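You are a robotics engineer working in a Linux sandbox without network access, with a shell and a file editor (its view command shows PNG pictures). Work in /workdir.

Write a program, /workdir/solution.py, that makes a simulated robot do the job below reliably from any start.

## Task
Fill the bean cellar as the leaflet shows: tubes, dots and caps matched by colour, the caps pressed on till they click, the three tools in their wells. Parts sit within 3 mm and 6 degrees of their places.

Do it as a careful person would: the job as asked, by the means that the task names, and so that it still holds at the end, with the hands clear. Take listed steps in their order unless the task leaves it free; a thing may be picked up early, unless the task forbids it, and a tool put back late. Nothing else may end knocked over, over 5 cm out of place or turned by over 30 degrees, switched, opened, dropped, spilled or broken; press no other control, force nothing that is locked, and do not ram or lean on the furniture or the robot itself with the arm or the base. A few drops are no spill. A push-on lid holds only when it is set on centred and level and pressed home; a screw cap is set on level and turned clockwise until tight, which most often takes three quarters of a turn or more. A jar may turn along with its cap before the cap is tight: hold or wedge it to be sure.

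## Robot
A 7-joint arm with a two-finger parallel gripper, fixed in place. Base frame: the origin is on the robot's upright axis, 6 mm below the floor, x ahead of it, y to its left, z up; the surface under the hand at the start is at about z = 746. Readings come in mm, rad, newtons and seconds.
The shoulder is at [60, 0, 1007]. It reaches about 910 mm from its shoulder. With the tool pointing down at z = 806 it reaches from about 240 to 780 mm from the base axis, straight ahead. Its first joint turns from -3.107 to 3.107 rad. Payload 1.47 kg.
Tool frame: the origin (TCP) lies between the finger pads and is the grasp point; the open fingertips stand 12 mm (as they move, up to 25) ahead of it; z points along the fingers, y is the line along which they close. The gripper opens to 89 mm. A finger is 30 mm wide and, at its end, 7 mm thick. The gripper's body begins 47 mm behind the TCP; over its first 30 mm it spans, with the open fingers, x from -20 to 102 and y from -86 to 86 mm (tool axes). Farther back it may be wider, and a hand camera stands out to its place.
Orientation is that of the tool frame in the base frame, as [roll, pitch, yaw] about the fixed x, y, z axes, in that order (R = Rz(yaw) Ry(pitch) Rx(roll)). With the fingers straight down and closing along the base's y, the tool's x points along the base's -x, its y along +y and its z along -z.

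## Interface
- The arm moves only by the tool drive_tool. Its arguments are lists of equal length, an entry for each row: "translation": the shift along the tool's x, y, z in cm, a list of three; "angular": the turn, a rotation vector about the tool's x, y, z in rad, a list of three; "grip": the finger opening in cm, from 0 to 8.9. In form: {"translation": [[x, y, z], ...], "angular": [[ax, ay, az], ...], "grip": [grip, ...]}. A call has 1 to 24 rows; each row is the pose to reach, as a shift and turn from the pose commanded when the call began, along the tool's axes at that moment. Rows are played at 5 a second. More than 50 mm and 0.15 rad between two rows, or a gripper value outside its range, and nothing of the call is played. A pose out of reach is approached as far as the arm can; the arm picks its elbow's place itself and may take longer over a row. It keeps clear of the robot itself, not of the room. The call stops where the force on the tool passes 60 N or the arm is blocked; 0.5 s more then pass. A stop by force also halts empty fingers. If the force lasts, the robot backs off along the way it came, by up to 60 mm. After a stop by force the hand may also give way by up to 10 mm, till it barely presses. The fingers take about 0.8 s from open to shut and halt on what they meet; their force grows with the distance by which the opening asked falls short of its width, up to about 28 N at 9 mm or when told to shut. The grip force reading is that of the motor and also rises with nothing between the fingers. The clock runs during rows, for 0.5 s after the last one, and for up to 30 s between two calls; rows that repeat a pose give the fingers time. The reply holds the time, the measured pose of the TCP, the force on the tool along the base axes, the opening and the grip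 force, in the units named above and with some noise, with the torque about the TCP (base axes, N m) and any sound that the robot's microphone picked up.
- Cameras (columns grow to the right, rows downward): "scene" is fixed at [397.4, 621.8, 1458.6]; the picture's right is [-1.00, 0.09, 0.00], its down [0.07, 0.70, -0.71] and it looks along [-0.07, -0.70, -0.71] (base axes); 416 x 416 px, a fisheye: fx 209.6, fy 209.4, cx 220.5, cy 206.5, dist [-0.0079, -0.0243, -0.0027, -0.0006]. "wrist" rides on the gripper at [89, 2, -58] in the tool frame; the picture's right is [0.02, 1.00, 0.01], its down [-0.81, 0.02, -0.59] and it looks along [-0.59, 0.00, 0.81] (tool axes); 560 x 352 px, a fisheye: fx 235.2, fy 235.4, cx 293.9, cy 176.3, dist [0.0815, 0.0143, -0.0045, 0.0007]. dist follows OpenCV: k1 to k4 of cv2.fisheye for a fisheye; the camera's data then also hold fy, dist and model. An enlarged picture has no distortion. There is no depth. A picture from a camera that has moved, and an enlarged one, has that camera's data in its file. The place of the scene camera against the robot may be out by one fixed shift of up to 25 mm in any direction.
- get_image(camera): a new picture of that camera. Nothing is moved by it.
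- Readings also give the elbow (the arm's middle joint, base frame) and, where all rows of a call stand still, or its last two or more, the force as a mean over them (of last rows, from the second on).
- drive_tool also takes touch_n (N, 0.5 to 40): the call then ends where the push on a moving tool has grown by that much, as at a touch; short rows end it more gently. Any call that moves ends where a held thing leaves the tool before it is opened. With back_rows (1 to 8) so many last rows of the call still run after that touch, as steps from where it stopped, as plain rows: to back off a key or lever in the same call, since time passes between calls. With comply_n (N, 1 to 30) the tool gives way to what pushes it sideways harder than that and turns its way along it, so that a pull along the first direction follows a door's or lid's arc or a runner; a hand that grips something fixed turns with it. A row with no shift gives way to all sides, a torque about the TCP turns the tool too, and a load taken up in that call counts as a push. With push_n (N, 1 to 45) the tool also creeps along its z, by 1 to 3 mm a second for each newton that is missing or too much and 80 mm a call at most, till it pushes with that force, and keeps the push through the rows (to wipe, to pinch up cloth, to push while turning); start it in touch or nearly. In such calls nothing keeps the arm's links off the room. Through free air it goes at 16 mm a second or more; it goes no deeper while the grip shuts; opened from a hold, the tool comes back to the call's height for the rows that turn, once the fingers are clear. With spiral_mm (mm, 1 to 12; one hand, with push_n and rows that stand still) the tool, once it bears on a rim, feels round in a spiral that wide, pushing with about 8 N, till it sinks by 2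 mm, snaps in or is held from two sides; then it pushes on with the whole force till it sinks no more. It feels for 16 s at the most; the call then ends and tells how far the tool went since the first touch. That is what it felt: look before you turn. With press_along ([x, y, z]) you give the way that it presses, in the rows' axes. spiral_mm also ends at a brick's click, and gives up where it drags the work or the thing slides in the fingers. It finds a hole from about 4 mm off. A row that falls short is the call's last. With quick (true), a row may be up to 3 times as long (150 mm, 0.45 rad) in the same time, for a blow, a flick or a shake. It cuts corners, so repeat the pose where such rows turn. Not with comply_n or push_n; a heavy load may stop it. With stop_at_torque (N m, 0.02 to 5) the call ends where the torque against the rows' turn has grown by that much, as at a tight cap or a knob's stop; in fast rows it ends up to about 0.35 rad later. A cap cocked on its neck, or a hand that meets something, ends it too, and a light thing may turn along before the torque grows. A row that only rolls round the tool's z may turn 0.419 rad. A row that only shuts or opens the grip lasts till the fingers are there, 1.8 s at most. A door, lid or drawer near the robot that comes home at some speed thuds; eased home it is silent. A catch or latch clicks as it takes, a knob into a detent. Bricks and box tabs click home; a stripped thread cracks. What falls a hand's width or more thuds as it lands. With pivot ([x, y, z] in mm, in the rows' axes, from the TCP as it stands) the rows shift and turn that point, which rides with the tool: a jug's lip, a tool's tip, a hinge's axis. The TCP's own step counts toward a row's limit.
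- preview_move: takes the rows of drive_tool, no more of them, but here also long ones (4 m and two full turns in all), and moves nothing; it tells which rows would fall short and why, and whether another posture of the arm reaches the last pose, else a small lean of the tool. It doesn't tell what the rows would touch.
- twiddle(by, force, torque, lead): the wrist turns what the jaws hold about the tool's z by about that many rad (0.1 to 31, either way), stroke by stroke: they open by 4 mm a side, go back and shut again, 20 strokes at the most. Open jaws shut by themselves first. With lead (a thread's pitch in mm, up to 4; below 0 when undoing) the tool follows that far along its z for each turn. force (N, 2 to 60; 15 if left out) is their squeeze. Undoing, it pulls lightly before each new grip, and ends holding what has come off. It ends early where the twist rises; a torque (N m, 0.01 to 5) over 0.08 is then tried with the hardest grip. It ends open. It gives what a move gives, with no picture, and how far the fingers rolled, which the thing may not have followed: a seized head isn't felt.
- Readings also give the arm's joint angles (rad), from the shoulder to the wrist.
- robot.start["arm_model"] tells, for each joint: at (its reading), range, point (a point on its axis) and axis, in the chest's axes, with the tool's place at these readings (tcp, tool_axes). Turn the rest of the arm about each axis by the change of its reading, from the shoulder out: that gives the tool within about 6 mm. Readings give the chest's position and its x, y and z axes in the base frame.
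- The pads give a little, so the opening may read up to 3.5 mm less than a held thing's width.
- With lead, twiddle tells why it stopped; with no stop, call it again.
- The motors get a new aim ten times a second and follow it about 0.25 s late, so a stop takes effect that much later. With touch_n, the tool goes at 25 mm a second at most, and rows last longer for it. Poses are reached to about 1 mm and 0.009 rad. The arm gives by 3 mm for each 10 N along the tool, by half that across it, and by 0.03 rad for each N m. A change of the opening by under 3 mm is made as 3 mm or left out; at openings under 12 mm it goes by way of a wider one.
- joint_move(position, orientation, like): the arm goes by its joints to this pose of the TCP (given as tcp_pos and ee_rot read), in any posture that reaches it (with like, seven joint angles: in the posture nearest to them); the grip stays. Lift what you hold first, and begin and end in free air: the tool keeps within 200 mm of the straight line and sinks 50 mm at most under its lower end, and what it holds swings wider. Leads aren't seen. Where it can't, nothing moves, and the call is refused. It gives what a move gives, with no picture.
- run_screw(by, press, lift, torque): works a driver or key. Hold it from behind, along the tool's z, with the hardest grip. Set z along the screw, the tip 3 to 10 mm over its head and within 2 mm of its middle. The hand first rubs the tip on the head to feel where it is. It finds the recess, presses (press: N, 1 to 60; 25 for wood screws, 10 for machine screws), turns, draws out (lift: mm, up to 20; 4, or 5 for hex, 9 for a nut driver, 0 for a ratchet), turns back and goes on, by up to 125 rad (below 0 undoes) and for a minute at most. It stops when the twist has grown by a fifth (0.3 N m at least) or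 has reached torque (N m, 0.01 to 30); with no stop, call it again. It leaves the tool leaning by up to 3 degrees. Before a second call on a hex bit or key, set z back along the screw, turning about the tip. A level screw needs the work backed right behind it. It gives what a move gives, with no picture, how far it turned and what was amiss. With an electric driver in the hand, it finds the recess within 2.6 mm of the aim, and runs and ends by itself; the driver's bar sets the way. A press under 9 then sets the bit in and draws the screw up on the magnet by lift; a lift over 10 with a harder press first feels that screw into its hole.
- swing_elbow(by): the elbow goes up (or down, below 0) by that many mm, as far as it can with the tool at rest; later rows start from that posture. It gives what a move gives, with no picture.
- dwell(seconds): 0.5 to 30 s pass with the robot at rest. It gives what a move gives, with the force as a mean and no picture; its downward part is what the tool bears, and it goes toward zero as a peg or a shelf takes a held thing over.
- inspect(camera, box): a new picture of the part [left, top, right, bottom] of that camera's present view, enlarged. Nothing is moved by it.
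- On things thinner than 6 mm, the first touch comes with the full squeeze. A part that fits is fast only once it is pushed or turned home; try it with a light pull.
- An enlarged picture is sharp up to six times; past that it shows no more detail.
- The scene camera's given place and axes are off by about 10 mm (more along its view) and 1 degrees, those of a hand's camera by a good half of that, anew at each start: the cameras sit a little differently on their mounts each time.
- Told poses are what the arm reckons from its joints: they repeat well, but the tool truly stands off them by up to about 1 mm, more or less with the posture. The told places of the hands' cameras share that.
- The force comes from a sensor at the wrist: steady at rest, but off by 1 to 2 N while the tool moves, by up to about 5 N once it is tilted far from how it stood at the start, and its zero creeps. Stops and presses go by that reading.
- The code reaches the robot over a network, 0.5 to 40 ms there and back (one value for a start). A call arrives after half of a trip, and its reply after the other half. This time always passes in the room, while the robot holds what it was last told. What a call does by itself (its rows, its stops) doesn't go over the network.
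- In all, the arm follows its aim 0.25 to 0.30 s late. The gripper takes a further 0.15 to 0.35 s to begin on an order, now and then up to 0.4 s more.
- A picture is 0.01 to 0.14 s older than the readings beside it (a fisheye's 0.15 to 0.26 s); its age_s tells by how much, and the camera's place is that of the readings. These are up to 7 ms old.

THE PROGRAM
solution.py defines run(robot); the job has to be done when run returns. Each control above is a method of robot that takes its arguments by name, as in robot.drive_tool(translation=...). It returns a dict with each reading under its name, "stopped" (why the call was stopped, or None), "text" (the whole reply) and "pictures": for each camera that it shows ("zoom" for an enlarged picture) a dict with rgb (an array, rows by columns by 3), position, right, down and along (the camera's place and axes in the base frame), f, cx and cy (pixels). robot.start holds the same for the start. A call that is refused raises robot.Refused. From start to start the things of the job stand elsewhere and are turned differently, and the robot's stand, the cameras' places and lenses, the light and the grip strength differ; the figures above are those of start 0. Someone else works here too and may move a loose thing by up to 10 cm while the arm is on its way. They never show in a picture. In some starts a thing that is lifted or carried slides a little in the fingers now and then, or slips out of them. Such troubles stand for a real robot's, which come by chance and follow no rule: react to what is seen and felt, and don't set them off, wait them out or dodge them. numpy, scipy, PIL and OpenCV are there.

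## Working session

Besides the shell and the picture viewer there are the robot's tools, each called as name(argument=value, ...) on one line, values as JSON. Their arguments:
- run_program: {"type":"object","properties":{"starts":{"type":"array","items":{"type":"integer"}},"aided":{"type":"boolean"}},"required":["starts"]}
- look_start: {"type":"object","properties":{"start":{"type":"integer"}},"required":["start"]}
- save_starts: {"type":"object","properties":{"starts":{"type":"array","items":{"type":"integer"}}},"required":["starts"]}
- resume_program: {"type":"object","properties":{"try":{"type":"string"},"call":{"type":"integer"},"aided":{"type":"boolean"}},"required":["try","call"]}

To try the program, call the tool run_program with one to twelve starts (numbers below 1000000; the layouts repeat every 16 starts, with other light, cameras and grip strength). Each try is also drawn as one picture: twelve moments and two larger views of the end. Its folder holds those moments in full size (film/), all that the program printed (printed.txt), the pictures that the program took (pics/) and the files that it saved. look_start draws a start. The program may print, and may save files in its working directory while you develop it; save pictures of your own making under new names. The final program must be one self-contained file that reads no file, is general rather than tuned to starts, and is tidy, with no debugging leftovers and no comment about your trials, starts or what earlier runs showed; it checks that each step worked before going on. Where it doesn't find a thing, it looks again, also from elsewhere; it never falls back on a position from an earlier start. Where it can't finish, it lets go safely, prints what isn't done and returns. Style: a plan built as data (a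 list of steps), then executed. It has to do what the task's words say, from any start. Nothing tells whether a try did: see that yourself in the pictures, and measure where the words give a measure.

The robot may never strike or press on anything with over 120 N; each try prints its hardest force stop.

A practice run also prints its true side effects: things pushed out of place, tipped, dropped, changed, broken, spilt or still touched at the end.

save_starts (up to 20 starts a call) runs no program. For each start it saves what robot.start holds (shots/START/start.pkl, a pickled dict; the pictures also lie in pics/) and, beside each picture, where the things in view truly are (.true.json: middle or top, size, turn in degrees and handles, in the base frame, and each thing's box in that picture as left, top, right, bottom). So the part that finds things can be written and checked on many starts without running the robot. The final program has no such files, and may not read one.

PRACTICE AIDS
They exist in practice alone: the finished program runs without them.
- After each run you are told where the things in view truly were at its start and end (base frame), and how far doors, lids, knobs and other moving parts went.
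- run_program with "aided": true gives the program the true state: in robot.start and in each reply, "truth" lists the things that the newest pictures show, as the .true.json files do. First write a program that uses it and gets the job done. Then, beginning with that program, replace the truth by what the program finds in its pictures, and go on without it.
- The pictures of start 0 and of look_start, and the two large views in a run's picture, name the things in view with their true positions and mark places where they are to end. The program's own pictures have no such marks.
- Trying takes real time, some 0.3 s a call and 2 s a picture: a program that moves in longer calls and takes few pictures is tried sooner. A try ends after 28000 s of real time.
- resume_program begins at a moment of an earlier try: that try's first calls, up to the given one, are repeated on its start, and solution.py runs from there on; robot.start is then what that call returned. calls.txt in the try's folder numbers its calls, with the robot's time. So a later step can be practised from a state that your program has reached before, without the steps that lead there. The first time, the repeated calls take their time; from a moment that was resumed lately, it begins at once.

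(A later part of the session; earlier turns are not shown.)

View /workdir/pics/scenes.png

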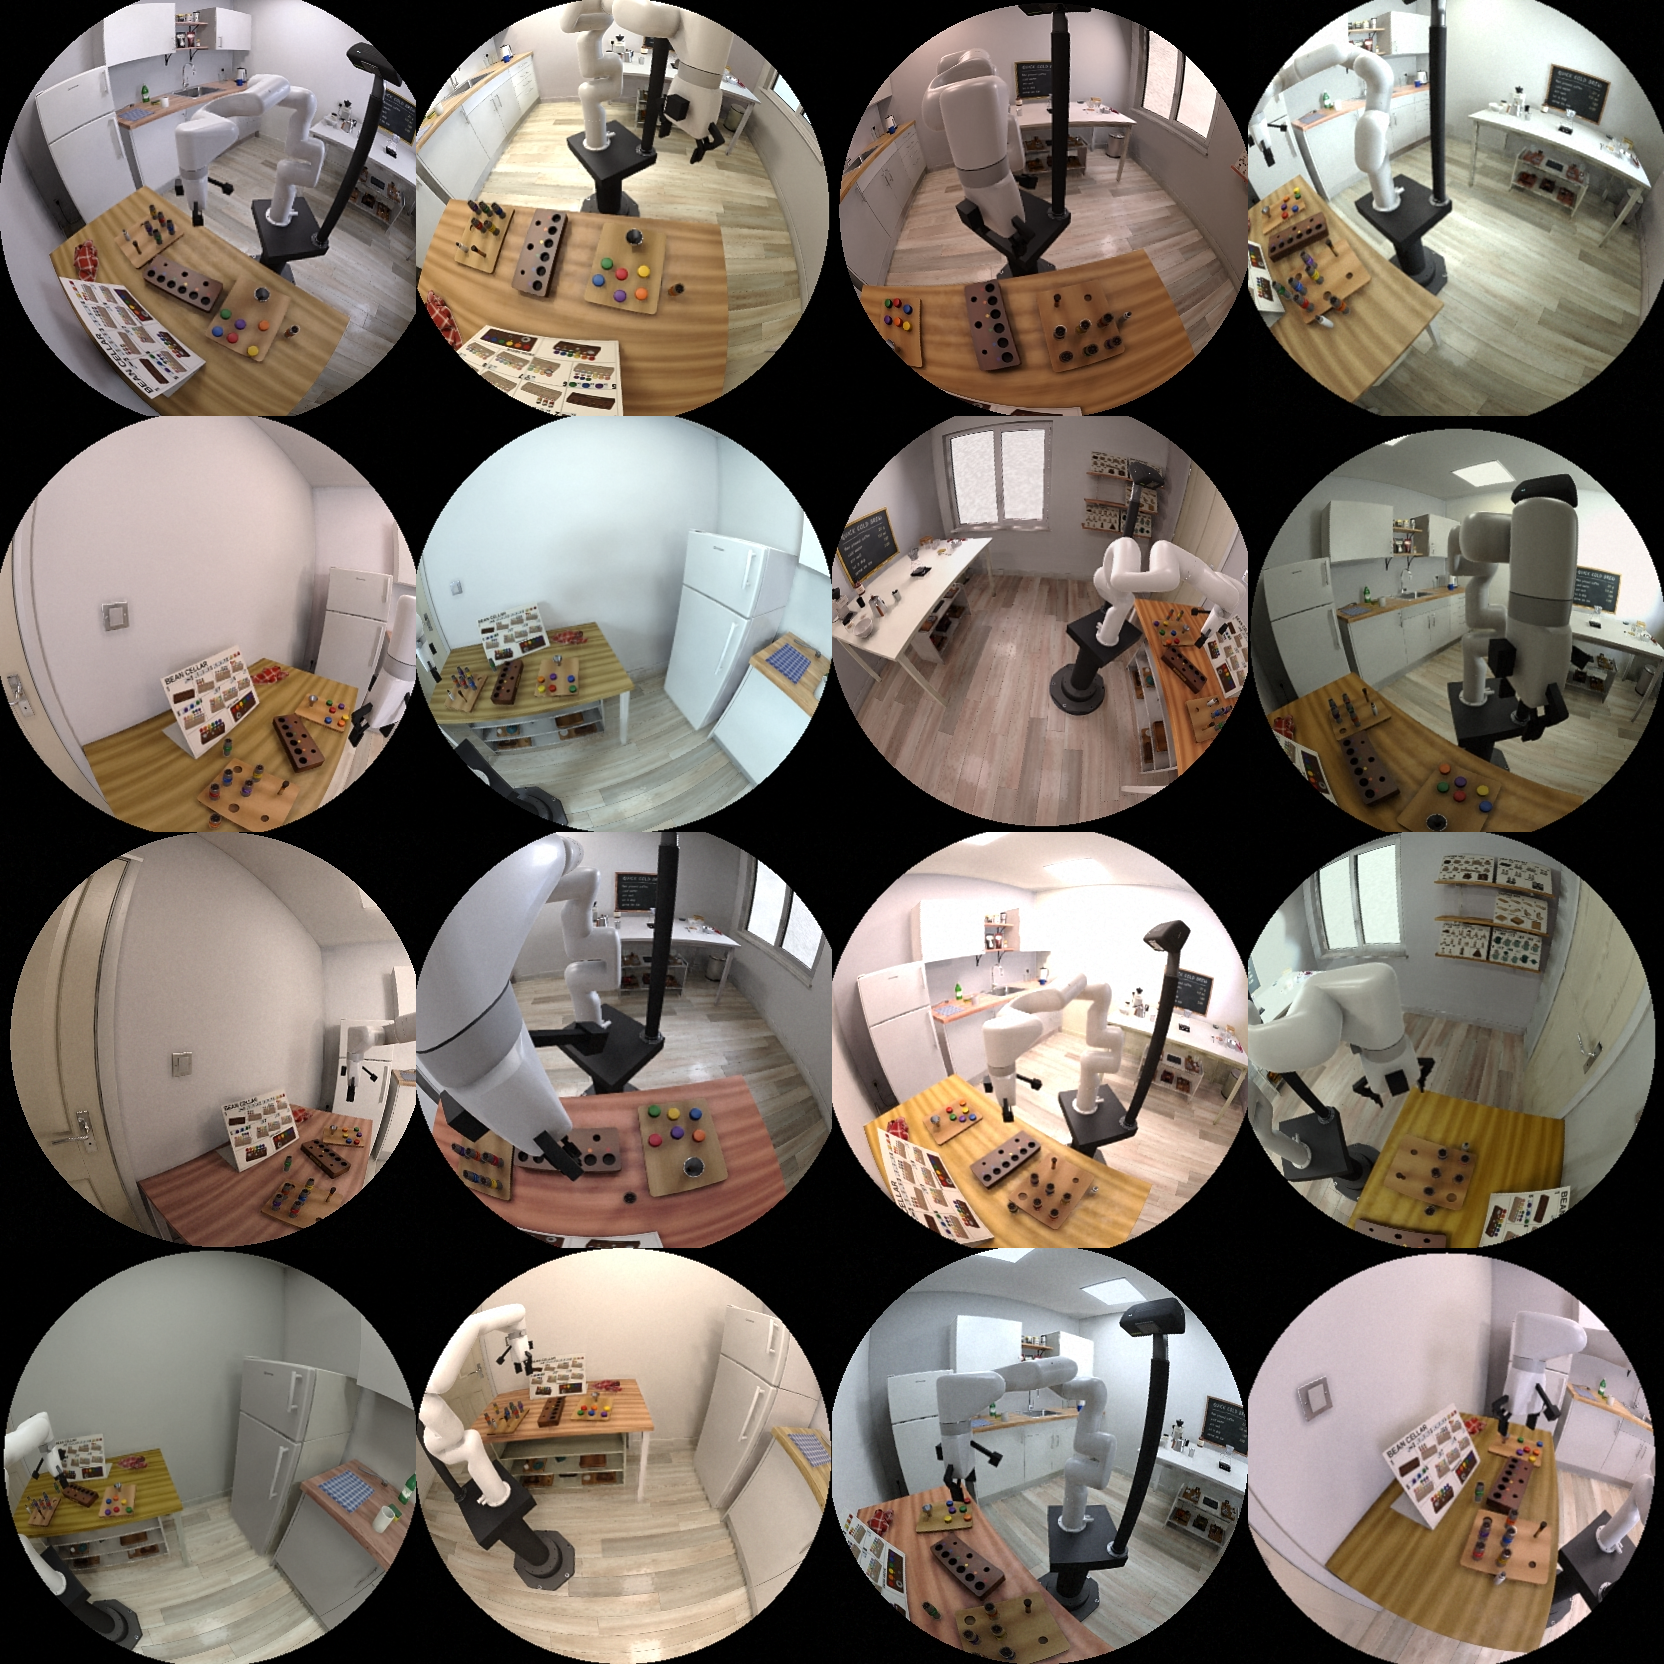

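View /workdir/pics/wrists.png

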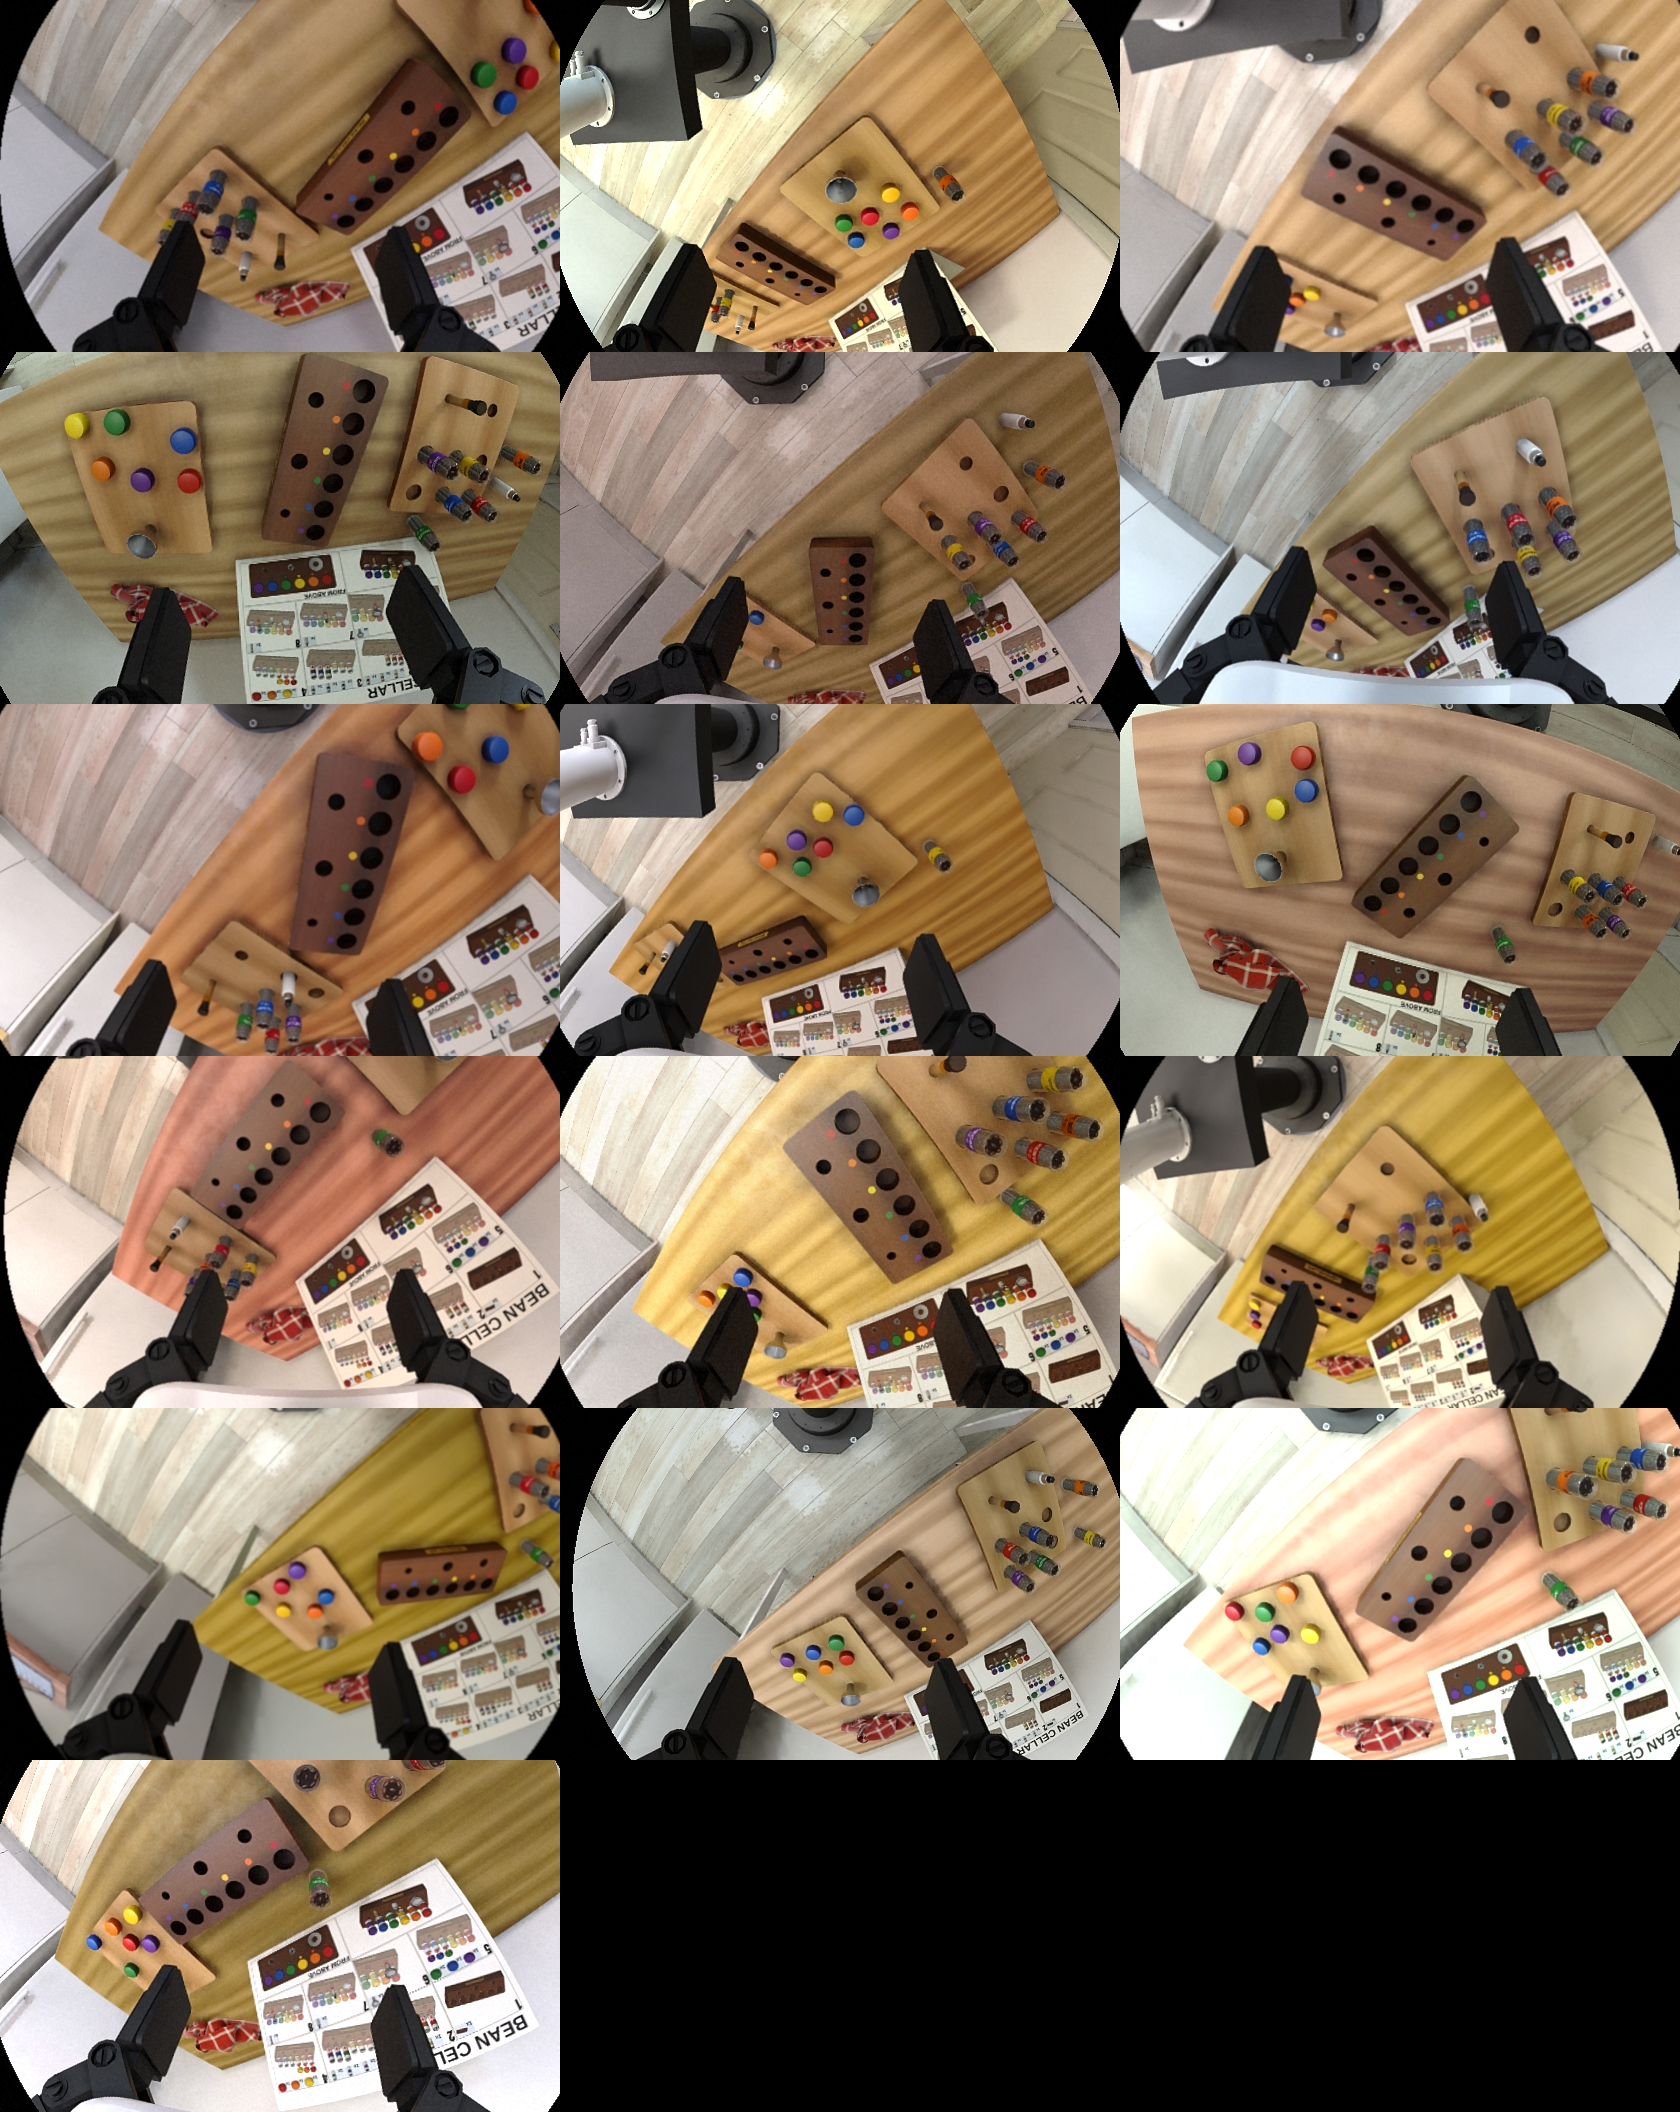

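```bash
cd /workdir; mkdir -p dev; cat > solution.py <<'EOF'
import numpy as np, pickle, json
from scipy.spatial.transform import Rotation as Rot
from PIL import Image
def run(robot):
    s=robot.start
    print(s.get('truth'))
    r=robot.inspect(camera='scene',box=[155,225,265,340])
    print(r['text']); print({k:(v if k!='rgb' else v.shape) for k,v in r['pictures']['zoom'].items()})
    for i,b in enumerate([[160,230,215,285],[205,225,260,280],[165,270,220,325],[205,265,260,320]]):
        r=robot.inspect(camera='scene',box=b)
    for b in ([360,140,500,240],[230,170,340,300],[180,250,260,330]):
        r=robot.inspect(camera='wrist',box=b)
        print(r['text']); print({k:(v if k!='rgb' else v.shape) for k,v in r['pictures']['zoom'].items()})
    r=robot.drive_tool(translation=[[0,0,1]],angular=[[0,0,0]],grip=[5])
    print(r['text'], r.keys(), r['pictures'].keys())
    r=robot.get_image(camera='wrist')
    print(r['text'], r.keys(), r['pictures'].keys())
    r=robot.preview_move(translation=[[0,0,1],[-70,0,0]],angular=[[0,0,0],[0,0,0]],grip=[5,5])
    print(r['text'], r.keys())
EOF
```

```text
(no output)
```

run_program(starts=[4], aided=true)

```text
start 4: the program ran to its end; ended at 1 s after 11 calls; force stops 0; side effects: none; picture: runs/003_start4/film.png
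truly, at the start (base frame, mm): bean cellar block middle [540.0, 379.0, 765.0], turned 9.0 degrees; red bean tube middle [323.0, 667.0, 792.0], turned 145.0 degrees; orange bean tube middle [234.0, 659.0, 787.0], turned -50.0 degrees; yellow bean tube middle [390.0, 546.0, 792.0], turned -138.0 degrees; green bean tube middle [497.0, 636.0, 787.0], turned 52.0 degrees; blue bean tube middle [374.0, 634.0, 792.0], turned -162.0 degrees; purple bean tube middle [339.0, 579.0, 792.0], turned 107.0 degrees; bean funnel middle [751.0, 239.0, 779.0], turned 147.0 degrees; bean mister middle [172.0, 582.0, 780.0], turned 159.0 degrees; grinder brush middle [330.0, 480.0, 790.0], turned -41.0 degrees; red tube cap middle [692.0, 148.0, 769.0], turned -112.0 degrees; orange tube cap middle [598.0, 149.0, 769.0], turned 122.0 degrees; yellow tube cap middle [628.0, 111.0, 769.0], turned 13.0 degrees; green tube cap middle [748.0, 139.0, 769.0], turned 117.0 degrees; blue tube cap middle [630.0, 202.0, 769.0], turned -160.0 degrees; purple tube cap middle [712.0, 85.0, 769.0], turned -10.0 degrees
truly, at the end (base frame, mm): bean cellar block middle [540.0, 379.0, 765.0], turned 9.0 degrees; red bean tube middle [323.0, 667.0, 792.0], turned 145.0 degrees; orange bean tube middle [234.0, 659.0, 787.0], turned -50.0 degrees; yellow bean tube middle [390.0, 546.0, 792.0], turned -138.0 degrees; green bean tube middle [497.0, 636.0, 787.0], turned 52.0 degrees; blue bean tube middle [374.0, 634.0, 792.0], turned -162.0 degrees; purple bean tube middle [339.0, 579.0, 792.0], turned 107.0 degrees; bean funnel middle [751.0, 239.0, 779.0], turned 147.0 degrees; bean mister middle [172.0, 582.0, 780.0], turned 159.0 degrees; grinder brush middle [330.0, 480.0, 790.0], turned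 -41.0 degrees; red tube cap middle [692.0, 148.0, 769.0], turned -112.0 degrees; orange tube cap middle [598.0, 149.0, 769.0], turned 122.0 degrees; yellow tube cap middle [628.0, 111.0, 769.0], turned 13.0 degrees; green tube cap middle [748.0, 139.0, 769.0], turned 117.0 degrees; blue tube cap middle [630.0, 202.0, 769.0], turned -160.0 degrees; purple tube cap middle [712.0, 85.0, 769.0], turned -10.0 degrees
 'foot_top_z': [761.0, 778.0]}, {'name': 'blue tube cap', 'centre': [630.0, 202.0, 769.0], 'size': [33.0, 33.0, 17.0], 'yaw': -160.0, 'tilt': 0, 'foot_top_z': [761.0, 778.0]}, {'name': 'purple tube cap', 'centre': [712.0, 85.0, 769.0], 'size': [33.0, 33.0, 17.0], 'yaw': -10.0, 'tilt': 0, 'foot_top_z': [761.0, 778.0]}]
2.86 times; it has an f, cx and cy of its own
{'position': array([  88.4,  653.9, 1312.1]), 'right': array([ 0.101 , -0.9949,  0.    ]), 'down': array([-0.2632, -0.0267, -0.9644]), 'along': array([ 0.9594,  0.0974, -0.2645]), 'f': 536.1, 'cx': 200.3, 'cy': -48.0, 'age_s': 0.199, 'rgb': (416, 416, 3)}
2.80 times; it has an f, cx and cy of its own
{'position': array([ 207.4,  342.3, 1096.9]), 'right': array([-0.1104,  0.9939, -0.0075]), 'down': array([0.8721, 0.1005, 0.4789]), 'along': array([ 0.4767,  0.0463, -0.8778]), 'f': 679.7, 'cx': -231.9, 'cy': 225.7, 'age_s': 0.179, 'rgb': (560, 560, 3)}
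3.97 times; it has an f, cx and cy of its own
{'position': array([ 207.4,  342.3, 1096.9]), 'right': array([-0.1104,  0.9939, -0.0075]), 'down': array([0.8721, 0.1005, 0.4789]), 'along': array([ 0.4767,  0.0463, -0.8778]), 'f': 964.8, 'cx': 256.1, 'cy': 20.7, 'age_s': 0.189, 'rgb': (560, 560, 3)}
5.40 times; it has an f, cx and cy of its own
{'position': array([ 207.4,  342.2, 1096.9]), 'right': array([-0.1104,  0.9939, -0.0075]), 'down': array([0.8721, 0.1004, 0.4789]), 'along': array([ 0.4767,  0.0463, -0.8778]), 'f': 1311.7, 'cx': 647.5, 'cy': -414.4, 'age_s': 0.199, 'rgb': (560, 560, 3)}
clock: 1.3
tcp_pos: [293.7, 344.9, 1027.1]
ee_rot: [3.142, 0.0, -3.141]
contact_force: [-0.1, 0.0, 0.1]
wrist_torque: [0.01, -0.01, 0.0]
grip_width: 49.9
finger_force: 0.0
joint angles: [0.969, -0.208, 0.007, 2.087, 0.0, 1.262, -2.168]
elbow: [54.9, -6.9, 1304.9]
joints allow a turn about the tool's z of: [5.236, -0.873]
chest position: [0.1, -0.0, 1007.0]
chest axes: [[1.0, 0.0, 0.0], [0.0, 1.0, 0.0], [0.0, 0.0, 1.0]] dict_keys(['stopped', 'text', 'clock', 'tcp_pos', 'ee_rot', 'contact_force', 'wrist_torque', 'grip_width', 'finger_force', 'joint angles', 'elbow', "joints allow a turn about the tool's z of", 'chest position', 'chest axes', 'truth', 'pictures']) dict_keys([])
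taken dict_keys(['stopped', 'text', 'taken', 'truth', 'pictures']) dict_keys(['wrist'])
would fall short: row 2 (row 2: the arm is stretched; short by 358.0 mm and 0.0 rad; no clear posture reaches the last pose from here) dict_keys(['stopped', 'text', 'would fall short', 'truth', 'pictures'])
```

```bash
cd /workdir; ls -R runs/003_start4; cat runs/003_start4/calls.txt; python3 -c "
from PIL import Image
import glob
fs=sorted(glob.glob('runs/003_start4/pics/*zoom*.png'))
print(fs)
W=Image.new('RGB',(1680,1680))
for i,f in enumerate(fs[1:5]): W.paste(Image.open(f).resize((832,832),Image.LANCZOS),(840*(i%2),840*(i//2)))
W.save('pics/a.png')
W=Image.new('RGB',(1680,560))
for i,f in enumerate(fs[5:8]): W.paste(Image.open(f),(560*i,0))
W.save('pics/b.png')
"
```

```text
runs/003_start4:
calls.txt
film
film.png
pics
printed.txt
solution.py

runs/003_start4/film:
00_0s.png
01_0s.png
02_0s.png
03_0s.png
04_0s.png
05_0s.png
06_1s.png
07_1s.png
08_1s.png
09_1s.png
10_1s.png
11_1s.png

runs/003_start4/pics:
000_scene.json
000_scene.png
000_wrist.json
000_wrist.png
001_zoom.json
001_zoom.png
002_zoom.json
002_zoom.png
003_zoom.json
003_zoom.png
004_zoom.json
004_zoom.png
005_zoom.json
005_zoom.png
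006_zoom.json
006_zoom.png
007_zoom.json
007_zoom.png
008_zoom.json
008_zoom.png
010_wrist.json
010_wrist.png
1 0.0 s inspect
2 0.0 s inspect
3 0.0 s inspect
4 0.0 s inspect
5 0.0 s inspect
6 0.1 s inspect
7 0.1 s inspect
8 0.1 s inspect
9 1.3 s drive_tool
10 1.3 s get_image
11 1.3 s preview_move
['runs/003_start4/pics/001_zoom.png', 'runs/003_start4/pics/002_zoom.png', 'runs/003_start4/pics/003_zoom.png', 'runs/003_start4/pics/004_zoom.png', 'runs/003_start4/pics/005_zoom.png', 'runs/003_start4/pics/006_zoom.png', 'runs/003_start4/pics/007_zoom.png', 'runs/003_start4/pics/008_zoom.png']
```

View /workdir/pics/a.png

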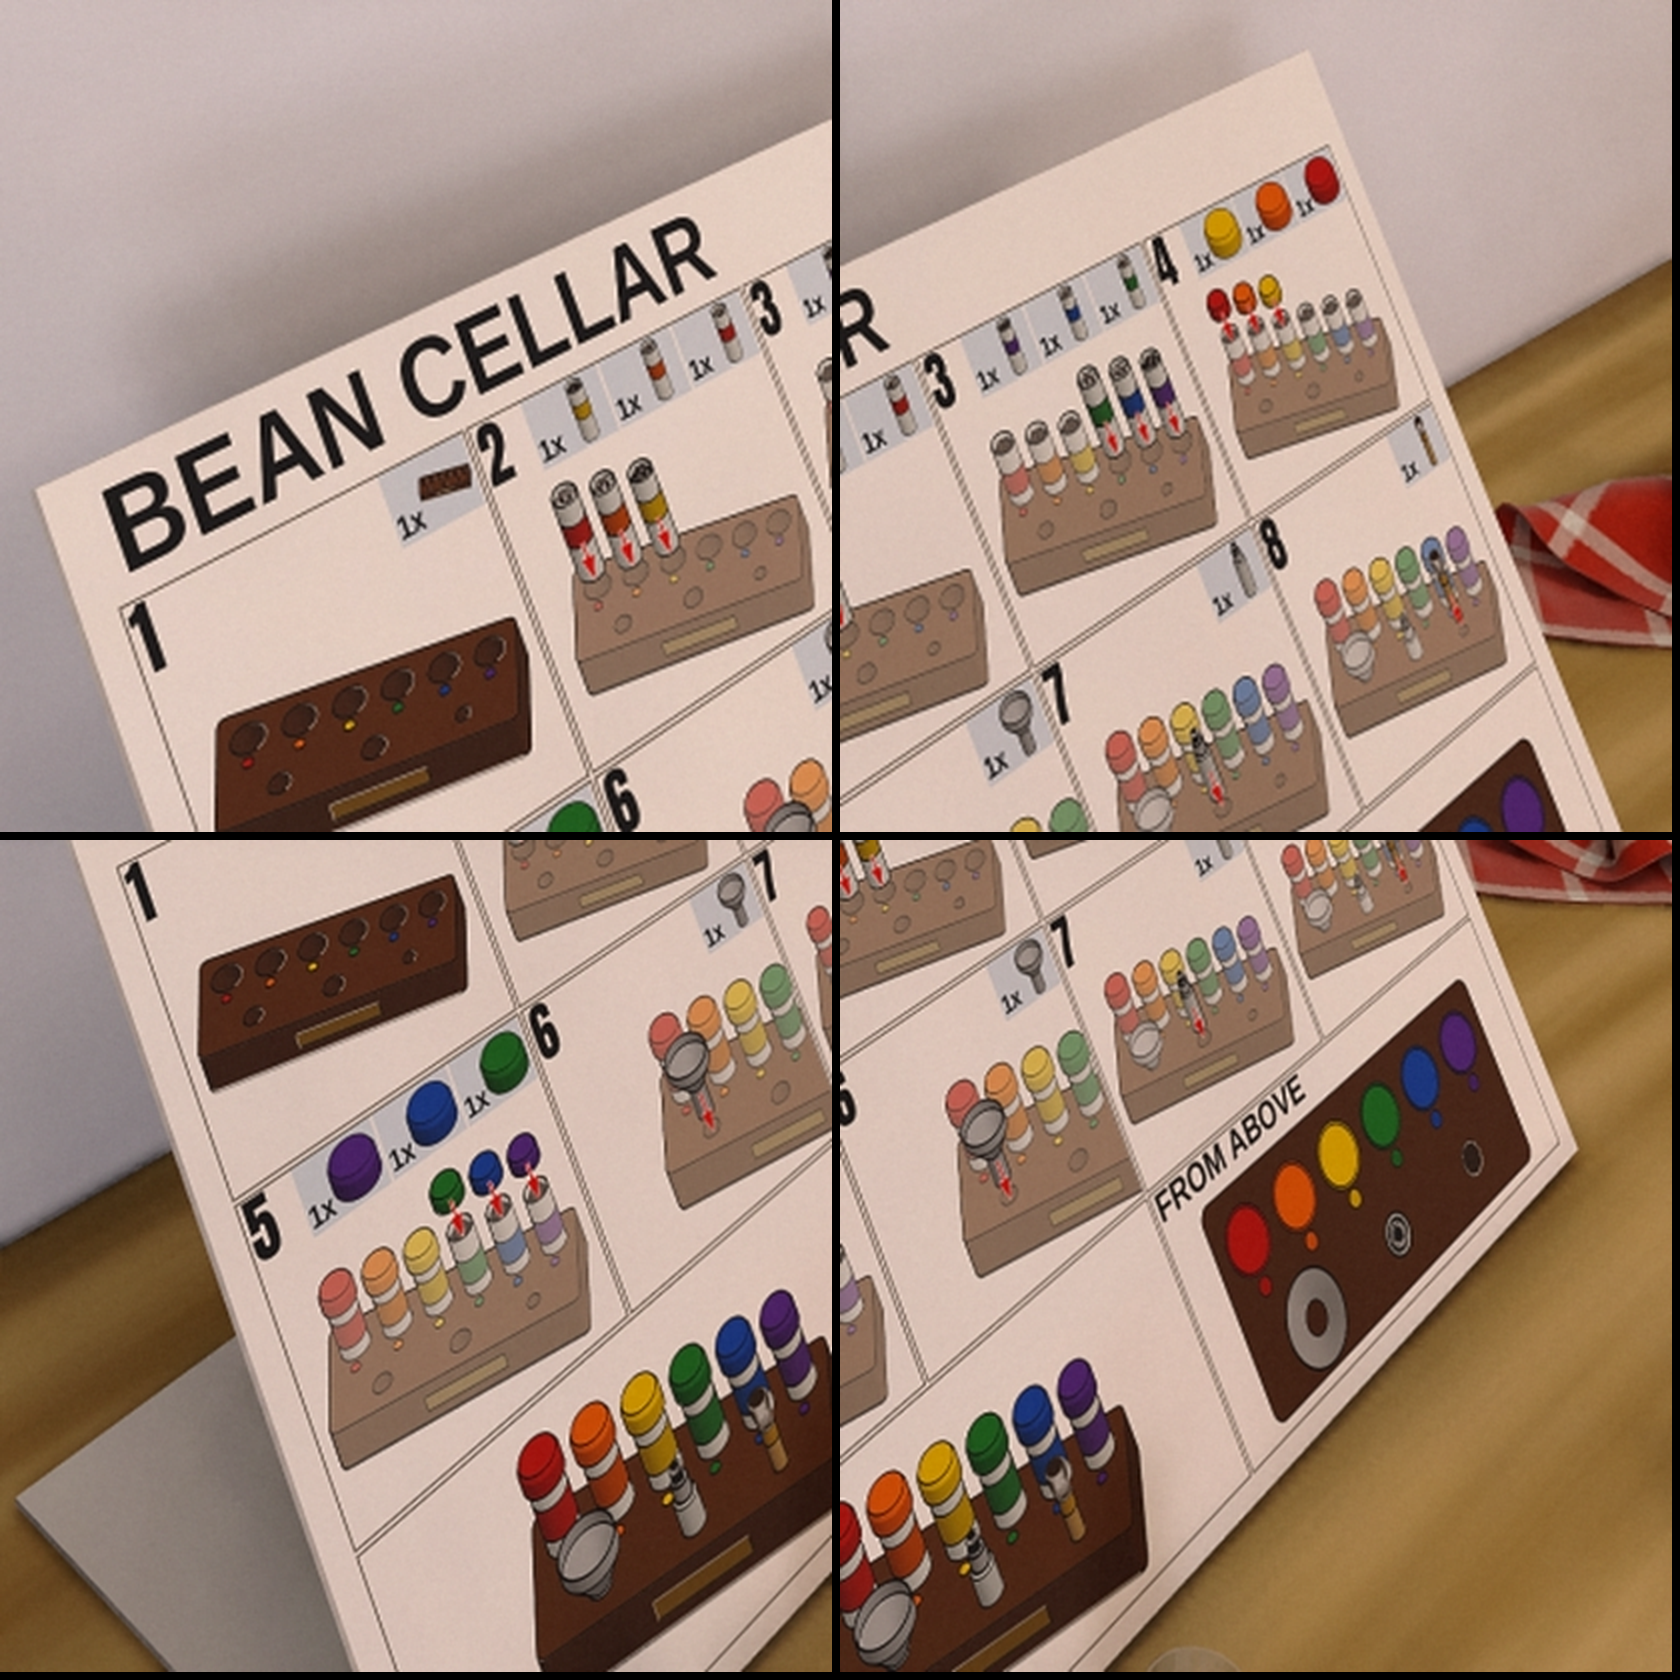

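View /workdir/pics/b.png

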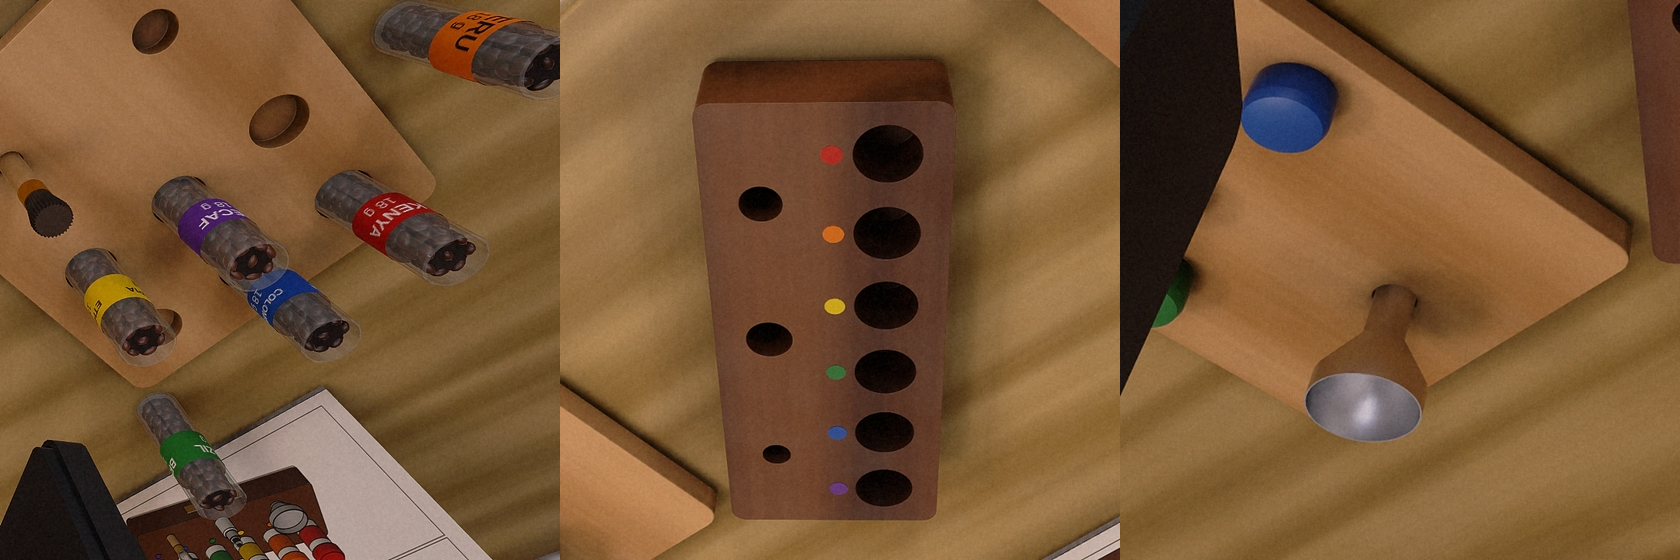

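```bash
cd /workdir; cat > dev/base0.py <<'EOF'
import numpy as np, pickle, json, cv2, time
from scipy.spatial.transform import Rotation as Rot
SH=np.array([60.,0.,1007.])
def wrap(a): return (a+np.pi)%(2*np.pi)-np.pi
def rotm(yaw,tilt=0.): return Rot.from_euler('xyz',[np.pi,-tilt,yaw]).as_matrix()
def azim(p): return np.arctan2(p[1]-SH[1],p[0]-SH[0])
def ahead(w): return 12+np.sqrt(55**2-(35.465-(89-w)/2)**2)-42.04
def proj(pic,P):
    R=np.array([pic['right'],pic['down'],pic['along']]); q=(np.atleast_2d(P)-pic['position'])@R.T
    if 'dist' in pic:
        r=np.hypot(q[:,0],q[:,1])+1e-9; t=np.arctan2(r,q[:,2]); k=pic['dist']
        d=t*(1+k[0]*t**2+k[1]*t**4+k[2]*t**6+k[3]*t**8)/r
    else: d=1/q[:,2]
    return np.c_[pic['cx']+pic['f']*q[:,0]*d,pic['cy']+pic.get('fy',pic['f'])*q[:,1]*d]
class Arm:
    def __init__(s,robot):
        s.robot=robot; s.note(robot.start); s.grip=89.; s.log=[]
        p=robot.start['pictures']['wrist']; s.lens=p
        s.cam_p=s.R.T@(p['position']-s.p); s.cam_R=s.R.T@np.array([p['right'],p['down'],p['along']]).T
        s.truth={}; s.tr(robot.start)
    def tr(s,r):
        for t in r.get('truth') or []: s.truth[t['name']]=t
    def note(s,r):
        s.r=r; s.p=np.array(r['tcp_pos']); s.R=Rot.from_euler('xyz',r['ee_rot']).as_matrix()
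        s.yaw=r['ee_rot'][2]; s.tilt=-r['ee_rot'][1]
        if hasattr(s,'truth'): s.tr(r)
        return r
    def rows(s,poses,grip=None,**kw):
        if grip is not None: s.grip=grip
        T=[(s.R.T@(p-s.p)/10).tolist() for p,R in poses]
        A=[Rot.from_matrix(s.R.T@R).as_rotvec().tolist() for p,R in poses]
        return s.note(s.robot.drive_tool(translation=T,angular=A,grip=[s.grip/10]*len(T),**kw))
    def go(s,p,yaw,tilt=0.,grip=None):
        p=np.array(p,float)
        def cyl(p,yaw,tilt): a=azim(p); return np.array([a,np.hypot(*(p-SH)[:2]),p[2],wrap(yaw-a),tilt])
        a,b=cyl(s.p,s.yaw,s.tilt),cyl(p,yaw,tilt); d=b-a
        n=int(np.ceil(max(np.linalg.norm([d[0]*max(a[1],b[1]),d[1],d[2]])/42,np.hypot(d[0]+d[3],d[4])/.13,1)))
        poses=[]
        for i in range(1,n+1):
            c=a+d*i/n; poses.append((np.array([SH[0]+c[1]*np.cos(c[0]),c[1]*np.sin(c[0]),c[2]]),rotm(c[0]+c[3],c[4])))
        for i in range(0,n,24):
            r=s.rows(poses[i:i+24],grip)
            if r['stopped']: print('STOP',r['stopped']); break
        e=np.linalg.norm(s.p-p)
        if e>2 or abs(wrap(s.yaw-yaw))>.02: print('short',e,wrap(s.yaw-yaw),r['text'])
        return r
    def line(s,p,R=None,step=30,grip=None,hold=0,**kw):
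        p=np.array(p,float); R=s.R if R is None else R
        n=int(min(24-hold,max(1,np.ceil(np.linalg.norm(p-s.p)/step))))
        return s.rows([(s.p+(p-s.p)*i/n,R) for i in range(1,n+1)]+[(p,R)]*hold,grip,**kw)
    def jaws(s,w): return s.rows([(s.p,s.R)],w)
    def keep(s,r,key,tag):
        s.tr(r); pic=dict(r['pictures'][key]); pic.update(tag=tag,tcp=s.p.copy(),R=s.R.copy(),truth=r.get('truth'),q=s.r['joint angles'],width=s.r['grip_width']); s.log.append(pic); return pic
    def snap(s,tag): return s.keep(s.robot.get_image(camera='wrist'),'wrist',tag)
    def now(s):
        R=s.R@s.cam_R
        return dict(s.lens,position=s.p+s.R@s.cam_p,right=R[:,0],down=R[:,1],along=R[:,2])
    def zoom(s,P,tag,cam='wrist',pad=4):
        pic=s.now() if cam=='wrist' else s.robot.start['pictures']['scene']
        uv=proj(pic,P); h,w=pic['rgb'].shape[:2]
        b=[int(max(0,uv[:,0].min()-pad)),int(max(0,uv[:,1].min()-pad)),int(min(w,uv[:,0].max()+pad)),int(min(h,uv[:,1].max()+pad))]
        try: pic=s.keep(s.robot.inspect(camera=cam,box=b),'zoom',tag)
        except s.robot.Refused as e: print('refused',e,b); return None
        pic['box']=b
        return pic
    def aim(s,target,yaw,tilt,dist,up=0.15):
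        R=rotm(yaw,tilt); d=R@s.cam_R@np.array([0,-np.sin(up),np.cos(up)])
        return np.array(target)-d*dist-R@s.cam_p
    def save(s): pickle.dump(s.log,open('log.pkl','wb'))
def box3(c,h):
    return np.array(c)+np.array([[i,j,k] for i in(-1,1) for j in(-1,1) for k in(-1,1)])*np.array(h)
def polar(a,r,z): return np.array([SH[0]+r*np.cos(a),r*np.sin(a),z])
def brief(r):
    skip=('joint','elbow','chest','ee_rot')
    return ' | '.join(l for l in r['text'].split('\n') if not l.startswith(skip))
EOF
cat > dev/exp1.py <<'EOF'
def run(robot):
    A=Arm(robot); T=dict(A.truth); B=T['bean cellar block']; c=np.array(B['centre']); z0,z1=B['foot_top_z']; c[2]=z1
    az=azim(c); by=np.radians(B['yaw'])
    t0=time.time()
    A.go(polar(azim(A.p),480,1090),azim(A.p),0.5)
    for da,r,t in [(-.6,520,.5),(-.3,620,.6),(0,500,.6),(.3,620,.6),(.6,520,.5)]:
        A.go(polar(az+da,r,1060),az+da,t); A.snap('survey'); print(A.r['joint angles'],A.r['clock'],time.time()-t0)
    corners=c+np.array([[i*B['size'][0]/2,j*B['size'][1]/2,0] for i in(-1,0,1) for j in(-1,1)])@Rot.from_euler('z',by).as_matrix().T
    for psi,tilt,d in [(0,.6,300),(-1.3,0,300),(-2.6,0,300),(0,0,280),(1.3,0,300),(2.6,0,300)]:
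        A.go(A.aim(c,az+psi,tilt,d),az+psi,tilt); A.zoom(corners,'block'); print(A.r['joint angles'],A.r['clock'],A.p,time.time()-t0)
    for n in ['red bean tube','orange bean tube','bean mister','grinder brush','bean funnel','yellow tube cap']:
        p=np.array(T[n]['centre']); a=azim(p)
        for psi,tilt,d in [(0,0.1,250),(1.5,0.0,220)]:
            A.go(A.aim(p,a+psi,tilt,d,0.0),a+psi,tilt); A.zoom(box3(p,[30,30,50]),n)
    for psi in (0,1.57):
        A.go([380,330,1050],psi,-0.0)
        for w in (89,30):
            A.jaws(w); A.zoom(box3(A.p+[0,0,50],[90,90,80]),'hand','scene'); A.snap('hand')
    A.save()
EOF
cat dev/base0.py dev/exp1.py > solution.py
```

```text
(no output)
```

run_program(starts=[14], aided=true)

```text
start 14: the program ran to its end; ended at 83 s after 61 calls; force stops 0; side effects: none; picture: runs/004_start14/film.png
truly, at the start (base frame, mm): bean cellar block middle [457.0, 268.0, 770.0], turned -33.0 degrees; red bean tube middle [337.0, 585.0, 799.0], turned -135.0 degrees; orange bean tube middle [325.0, 438.0, 799.0], turned 97.0 degrees; yellow bean tube middle [299.0, 497.0, 799.0], turned -159.0 degrees; green bean tube middle [495.0, 477.0, 794.0], turned 39.0 degrees; blue bean tube middle [272.0, 557.0, 799.0], turned -93.0 degrees; purple bean tube middle [363.0, 526.0, 799.0], turned -75.0 degrees; bean funnel middle [714.0, 39.0, 785.0], turned -106.0 degrees; bean mister middle [247.0, 617.0, 787.0], turned 78.0 degrees; grinder brush middle [232.0, 413.0, 797.0], turned 81.0 degrees; red tube cap middle [563.0, -94.0, 775.0], turned -29.0 degrees; orange tube cap middle [519.0, 29.0, 775.0], turned 108.0 degrees; yellow tube cap middle [605.0, 56.0, 775.0], turned 171.0 degrees; green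 tube cap middle [561.0, -26.0, 775.0], turned -131.0 degrees; blue tube cap middle [647.0, -60.0, 775.0], turned 79.0 degrees; purple tube cap middle [611.0, -9.0, 775.0], turned 62.0 degrees
truly, at the end (base frame, mm): bean cellar block middle [457.0, 268.0, 770.0], turned -33.0 degrees; red bean tube middle [337.0, 585.0, 799.0], turned -135.0 degrees; orange bean tube middle [325.0, 438.0, 799.0], turned 97.0 degrees; yellow bean tube middle [299.0, 497.0, 799.0], turned -159.0 degrees; green bean tube middle [495.0, 477.0, 794.0], turned 39.0 degrees; blue bean tube middle [272.0, 557.0, 799.0], turned -93.0 degrees; purple bean tube middle [363.0, 526.0, 799.0], turned -75.0 degrees; bean funnel middle [714.0, 39.0, 785.0], turned -106.0 degrees; bean mister middle [247.0, 617.0, 787.0], turned 78.0 degrees; grinder brush middle [232.0, 413.0, 797.0], turned 81.0 degrees; orange tube cap middle [519.0, 29.0, 775.0], turned 108.0 degrees; yellow tube cap middle [605.0, 56.0, 775.0], turned 171.0 degrees; green tube cap middle [561.0, -26.0, 775.0], turned -131.0 degrees; blue tube cap middle [647.0, -60.0, 775.0], turned 79.0 degrees; purple tube cap middle [611.0, -9.0, 775.0], turned 62.0 degrees; bean tube board middle [281.0, 489.0, 758.0], turned -66.0 degrees
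[0.255, -0.215, -0.248, 2.185, -0.079, 0.67, 0.058] 6.9 6.412744522094727
[0.394, 0.08, -0.101, 1.929, 0.01, 0.536, -0.007] 8.7 8.497309684753418
short 2.215247697649093 0.0022070732096572954 clock: 10.5
tcp_pos: [473.5, 278.3, 1058.6]
ee_rot: [3.136, -0.604, 0.596]
contact_force: [0.4, -0.5, -0.5]
wrist_torque: [0.09, 0.01, 0.06]
grip_width: 88.9
finger_force: 0.1
joint angles: [0.583, -0.332, 0.01, 2.361, -0.003, 0.506, 0.003]
elbow: [22.0, -25.0, 1300.8]
joints allow a turn about the tool's z of: [3.491, -3.84]
chest position: [0.2, -0.0, 1006.9]
chest axes: [[1.0, 0.0, 0.0], [0.0, 1.0, 0.0], [0.0, 0.0, 1.0]]
[0.583, -0.332, 0.01, 2.361, -0.003, 0.506, 0.003] 10.5 10.655742645263672
[0.73, 0.079, 0.171, 1.927, -0.033, 0.539, 0.021] 12.4 13.256619453430176
[0.86, -0.223, 0.311, 2.189, 0.12, 0.667, -0.084] 14.3 15.5245680809021
[0.552, -0.799, 0.028, 2.906, 0.086, 0.435, -0.084] 16.7 [364.  198.  980.2] 18.148889541625977
[0.052, 0.002, 0.517, 1.904, -0.005, 1.239, 1.278] 19.7 [ 462.5  256.4 1013.7] 21.599791049957275
[0.061, -0.042, 0.52, 1.946, 0.021, 1.232, 2.581] 22.3 [ 447.4  260.1 1013.8] 24.445752143859863
[0.094, 0.033, 0.496, 1.927, -0.012, 1.187, -0.009] 27.1 [463.2 266.6 994.8] 29.185163497924805
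[0.101, 0.04, 0.522, 1.864, -0.019, 1.243, -1.264] 29.6 [ 458.6  281.2 1014. ] 31.969363927841187
[0.103, -0.024, 0.51, 1.932, 0.01, 1.227, -2.587] 32.4 [ 445.   272.8 1013.2] 35.11513590812683
```

```bash
cd /workdir; ls runs/004_start14; cat > dev/mos.py <<'EOF'
import sys,pickle,numpy as np,cv2
from PIL import Image
def mosaic(ims,path,cols=4,cell=None):
    h=max(i.shape[0] for i in ims); w=max(i.shape[1] for i in ims)
    k=1 if cell is None else cell/w
    h,w=int(h*k),int(w*k)
    W=np.zeros((h*((len(ims)+cols-1)//cols),w*cols,3),np.uint8)
    for n,i in enumerate(ims):
        if i.ndim==2: i=np.dstack([i]*3)
        i=cv2.resize(i,(int(i.shape[1]*k),int(i.shape[0]*k)),interpolation=cv2.INTER_AREA if k<1 else cv2.INTER_CUBIC)
        W[h*(n//cols):h*(n//cols)+i.shape[0],w*(n%cols):w*(n%cols)+i.shape[1]]=i
    Image.fromarray(W).save(path)
if __name__=='__main__':
    L=pickle.load(open(sys.argv[1]+'/log.pkl','rb'))
    sel=eval(sys.argv[2]); mosaic([L[i]['rgb'] for i in sel],sys.argv[3],int(sys.argv[4]),int(sys.argv[5]))
EOF
python3 dev/mos.py runs/004_start14 "[0,1,2,3,4,24]" pics/a.png 3 560; python3 dev/mos.py runs/004_start14 "list(range(11,23))+[23,25,27,29]" pics/b.png 4 420
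```

```text
calls.txt
film
film.png
log.pkl
pics
printed.txt
solution.py
```

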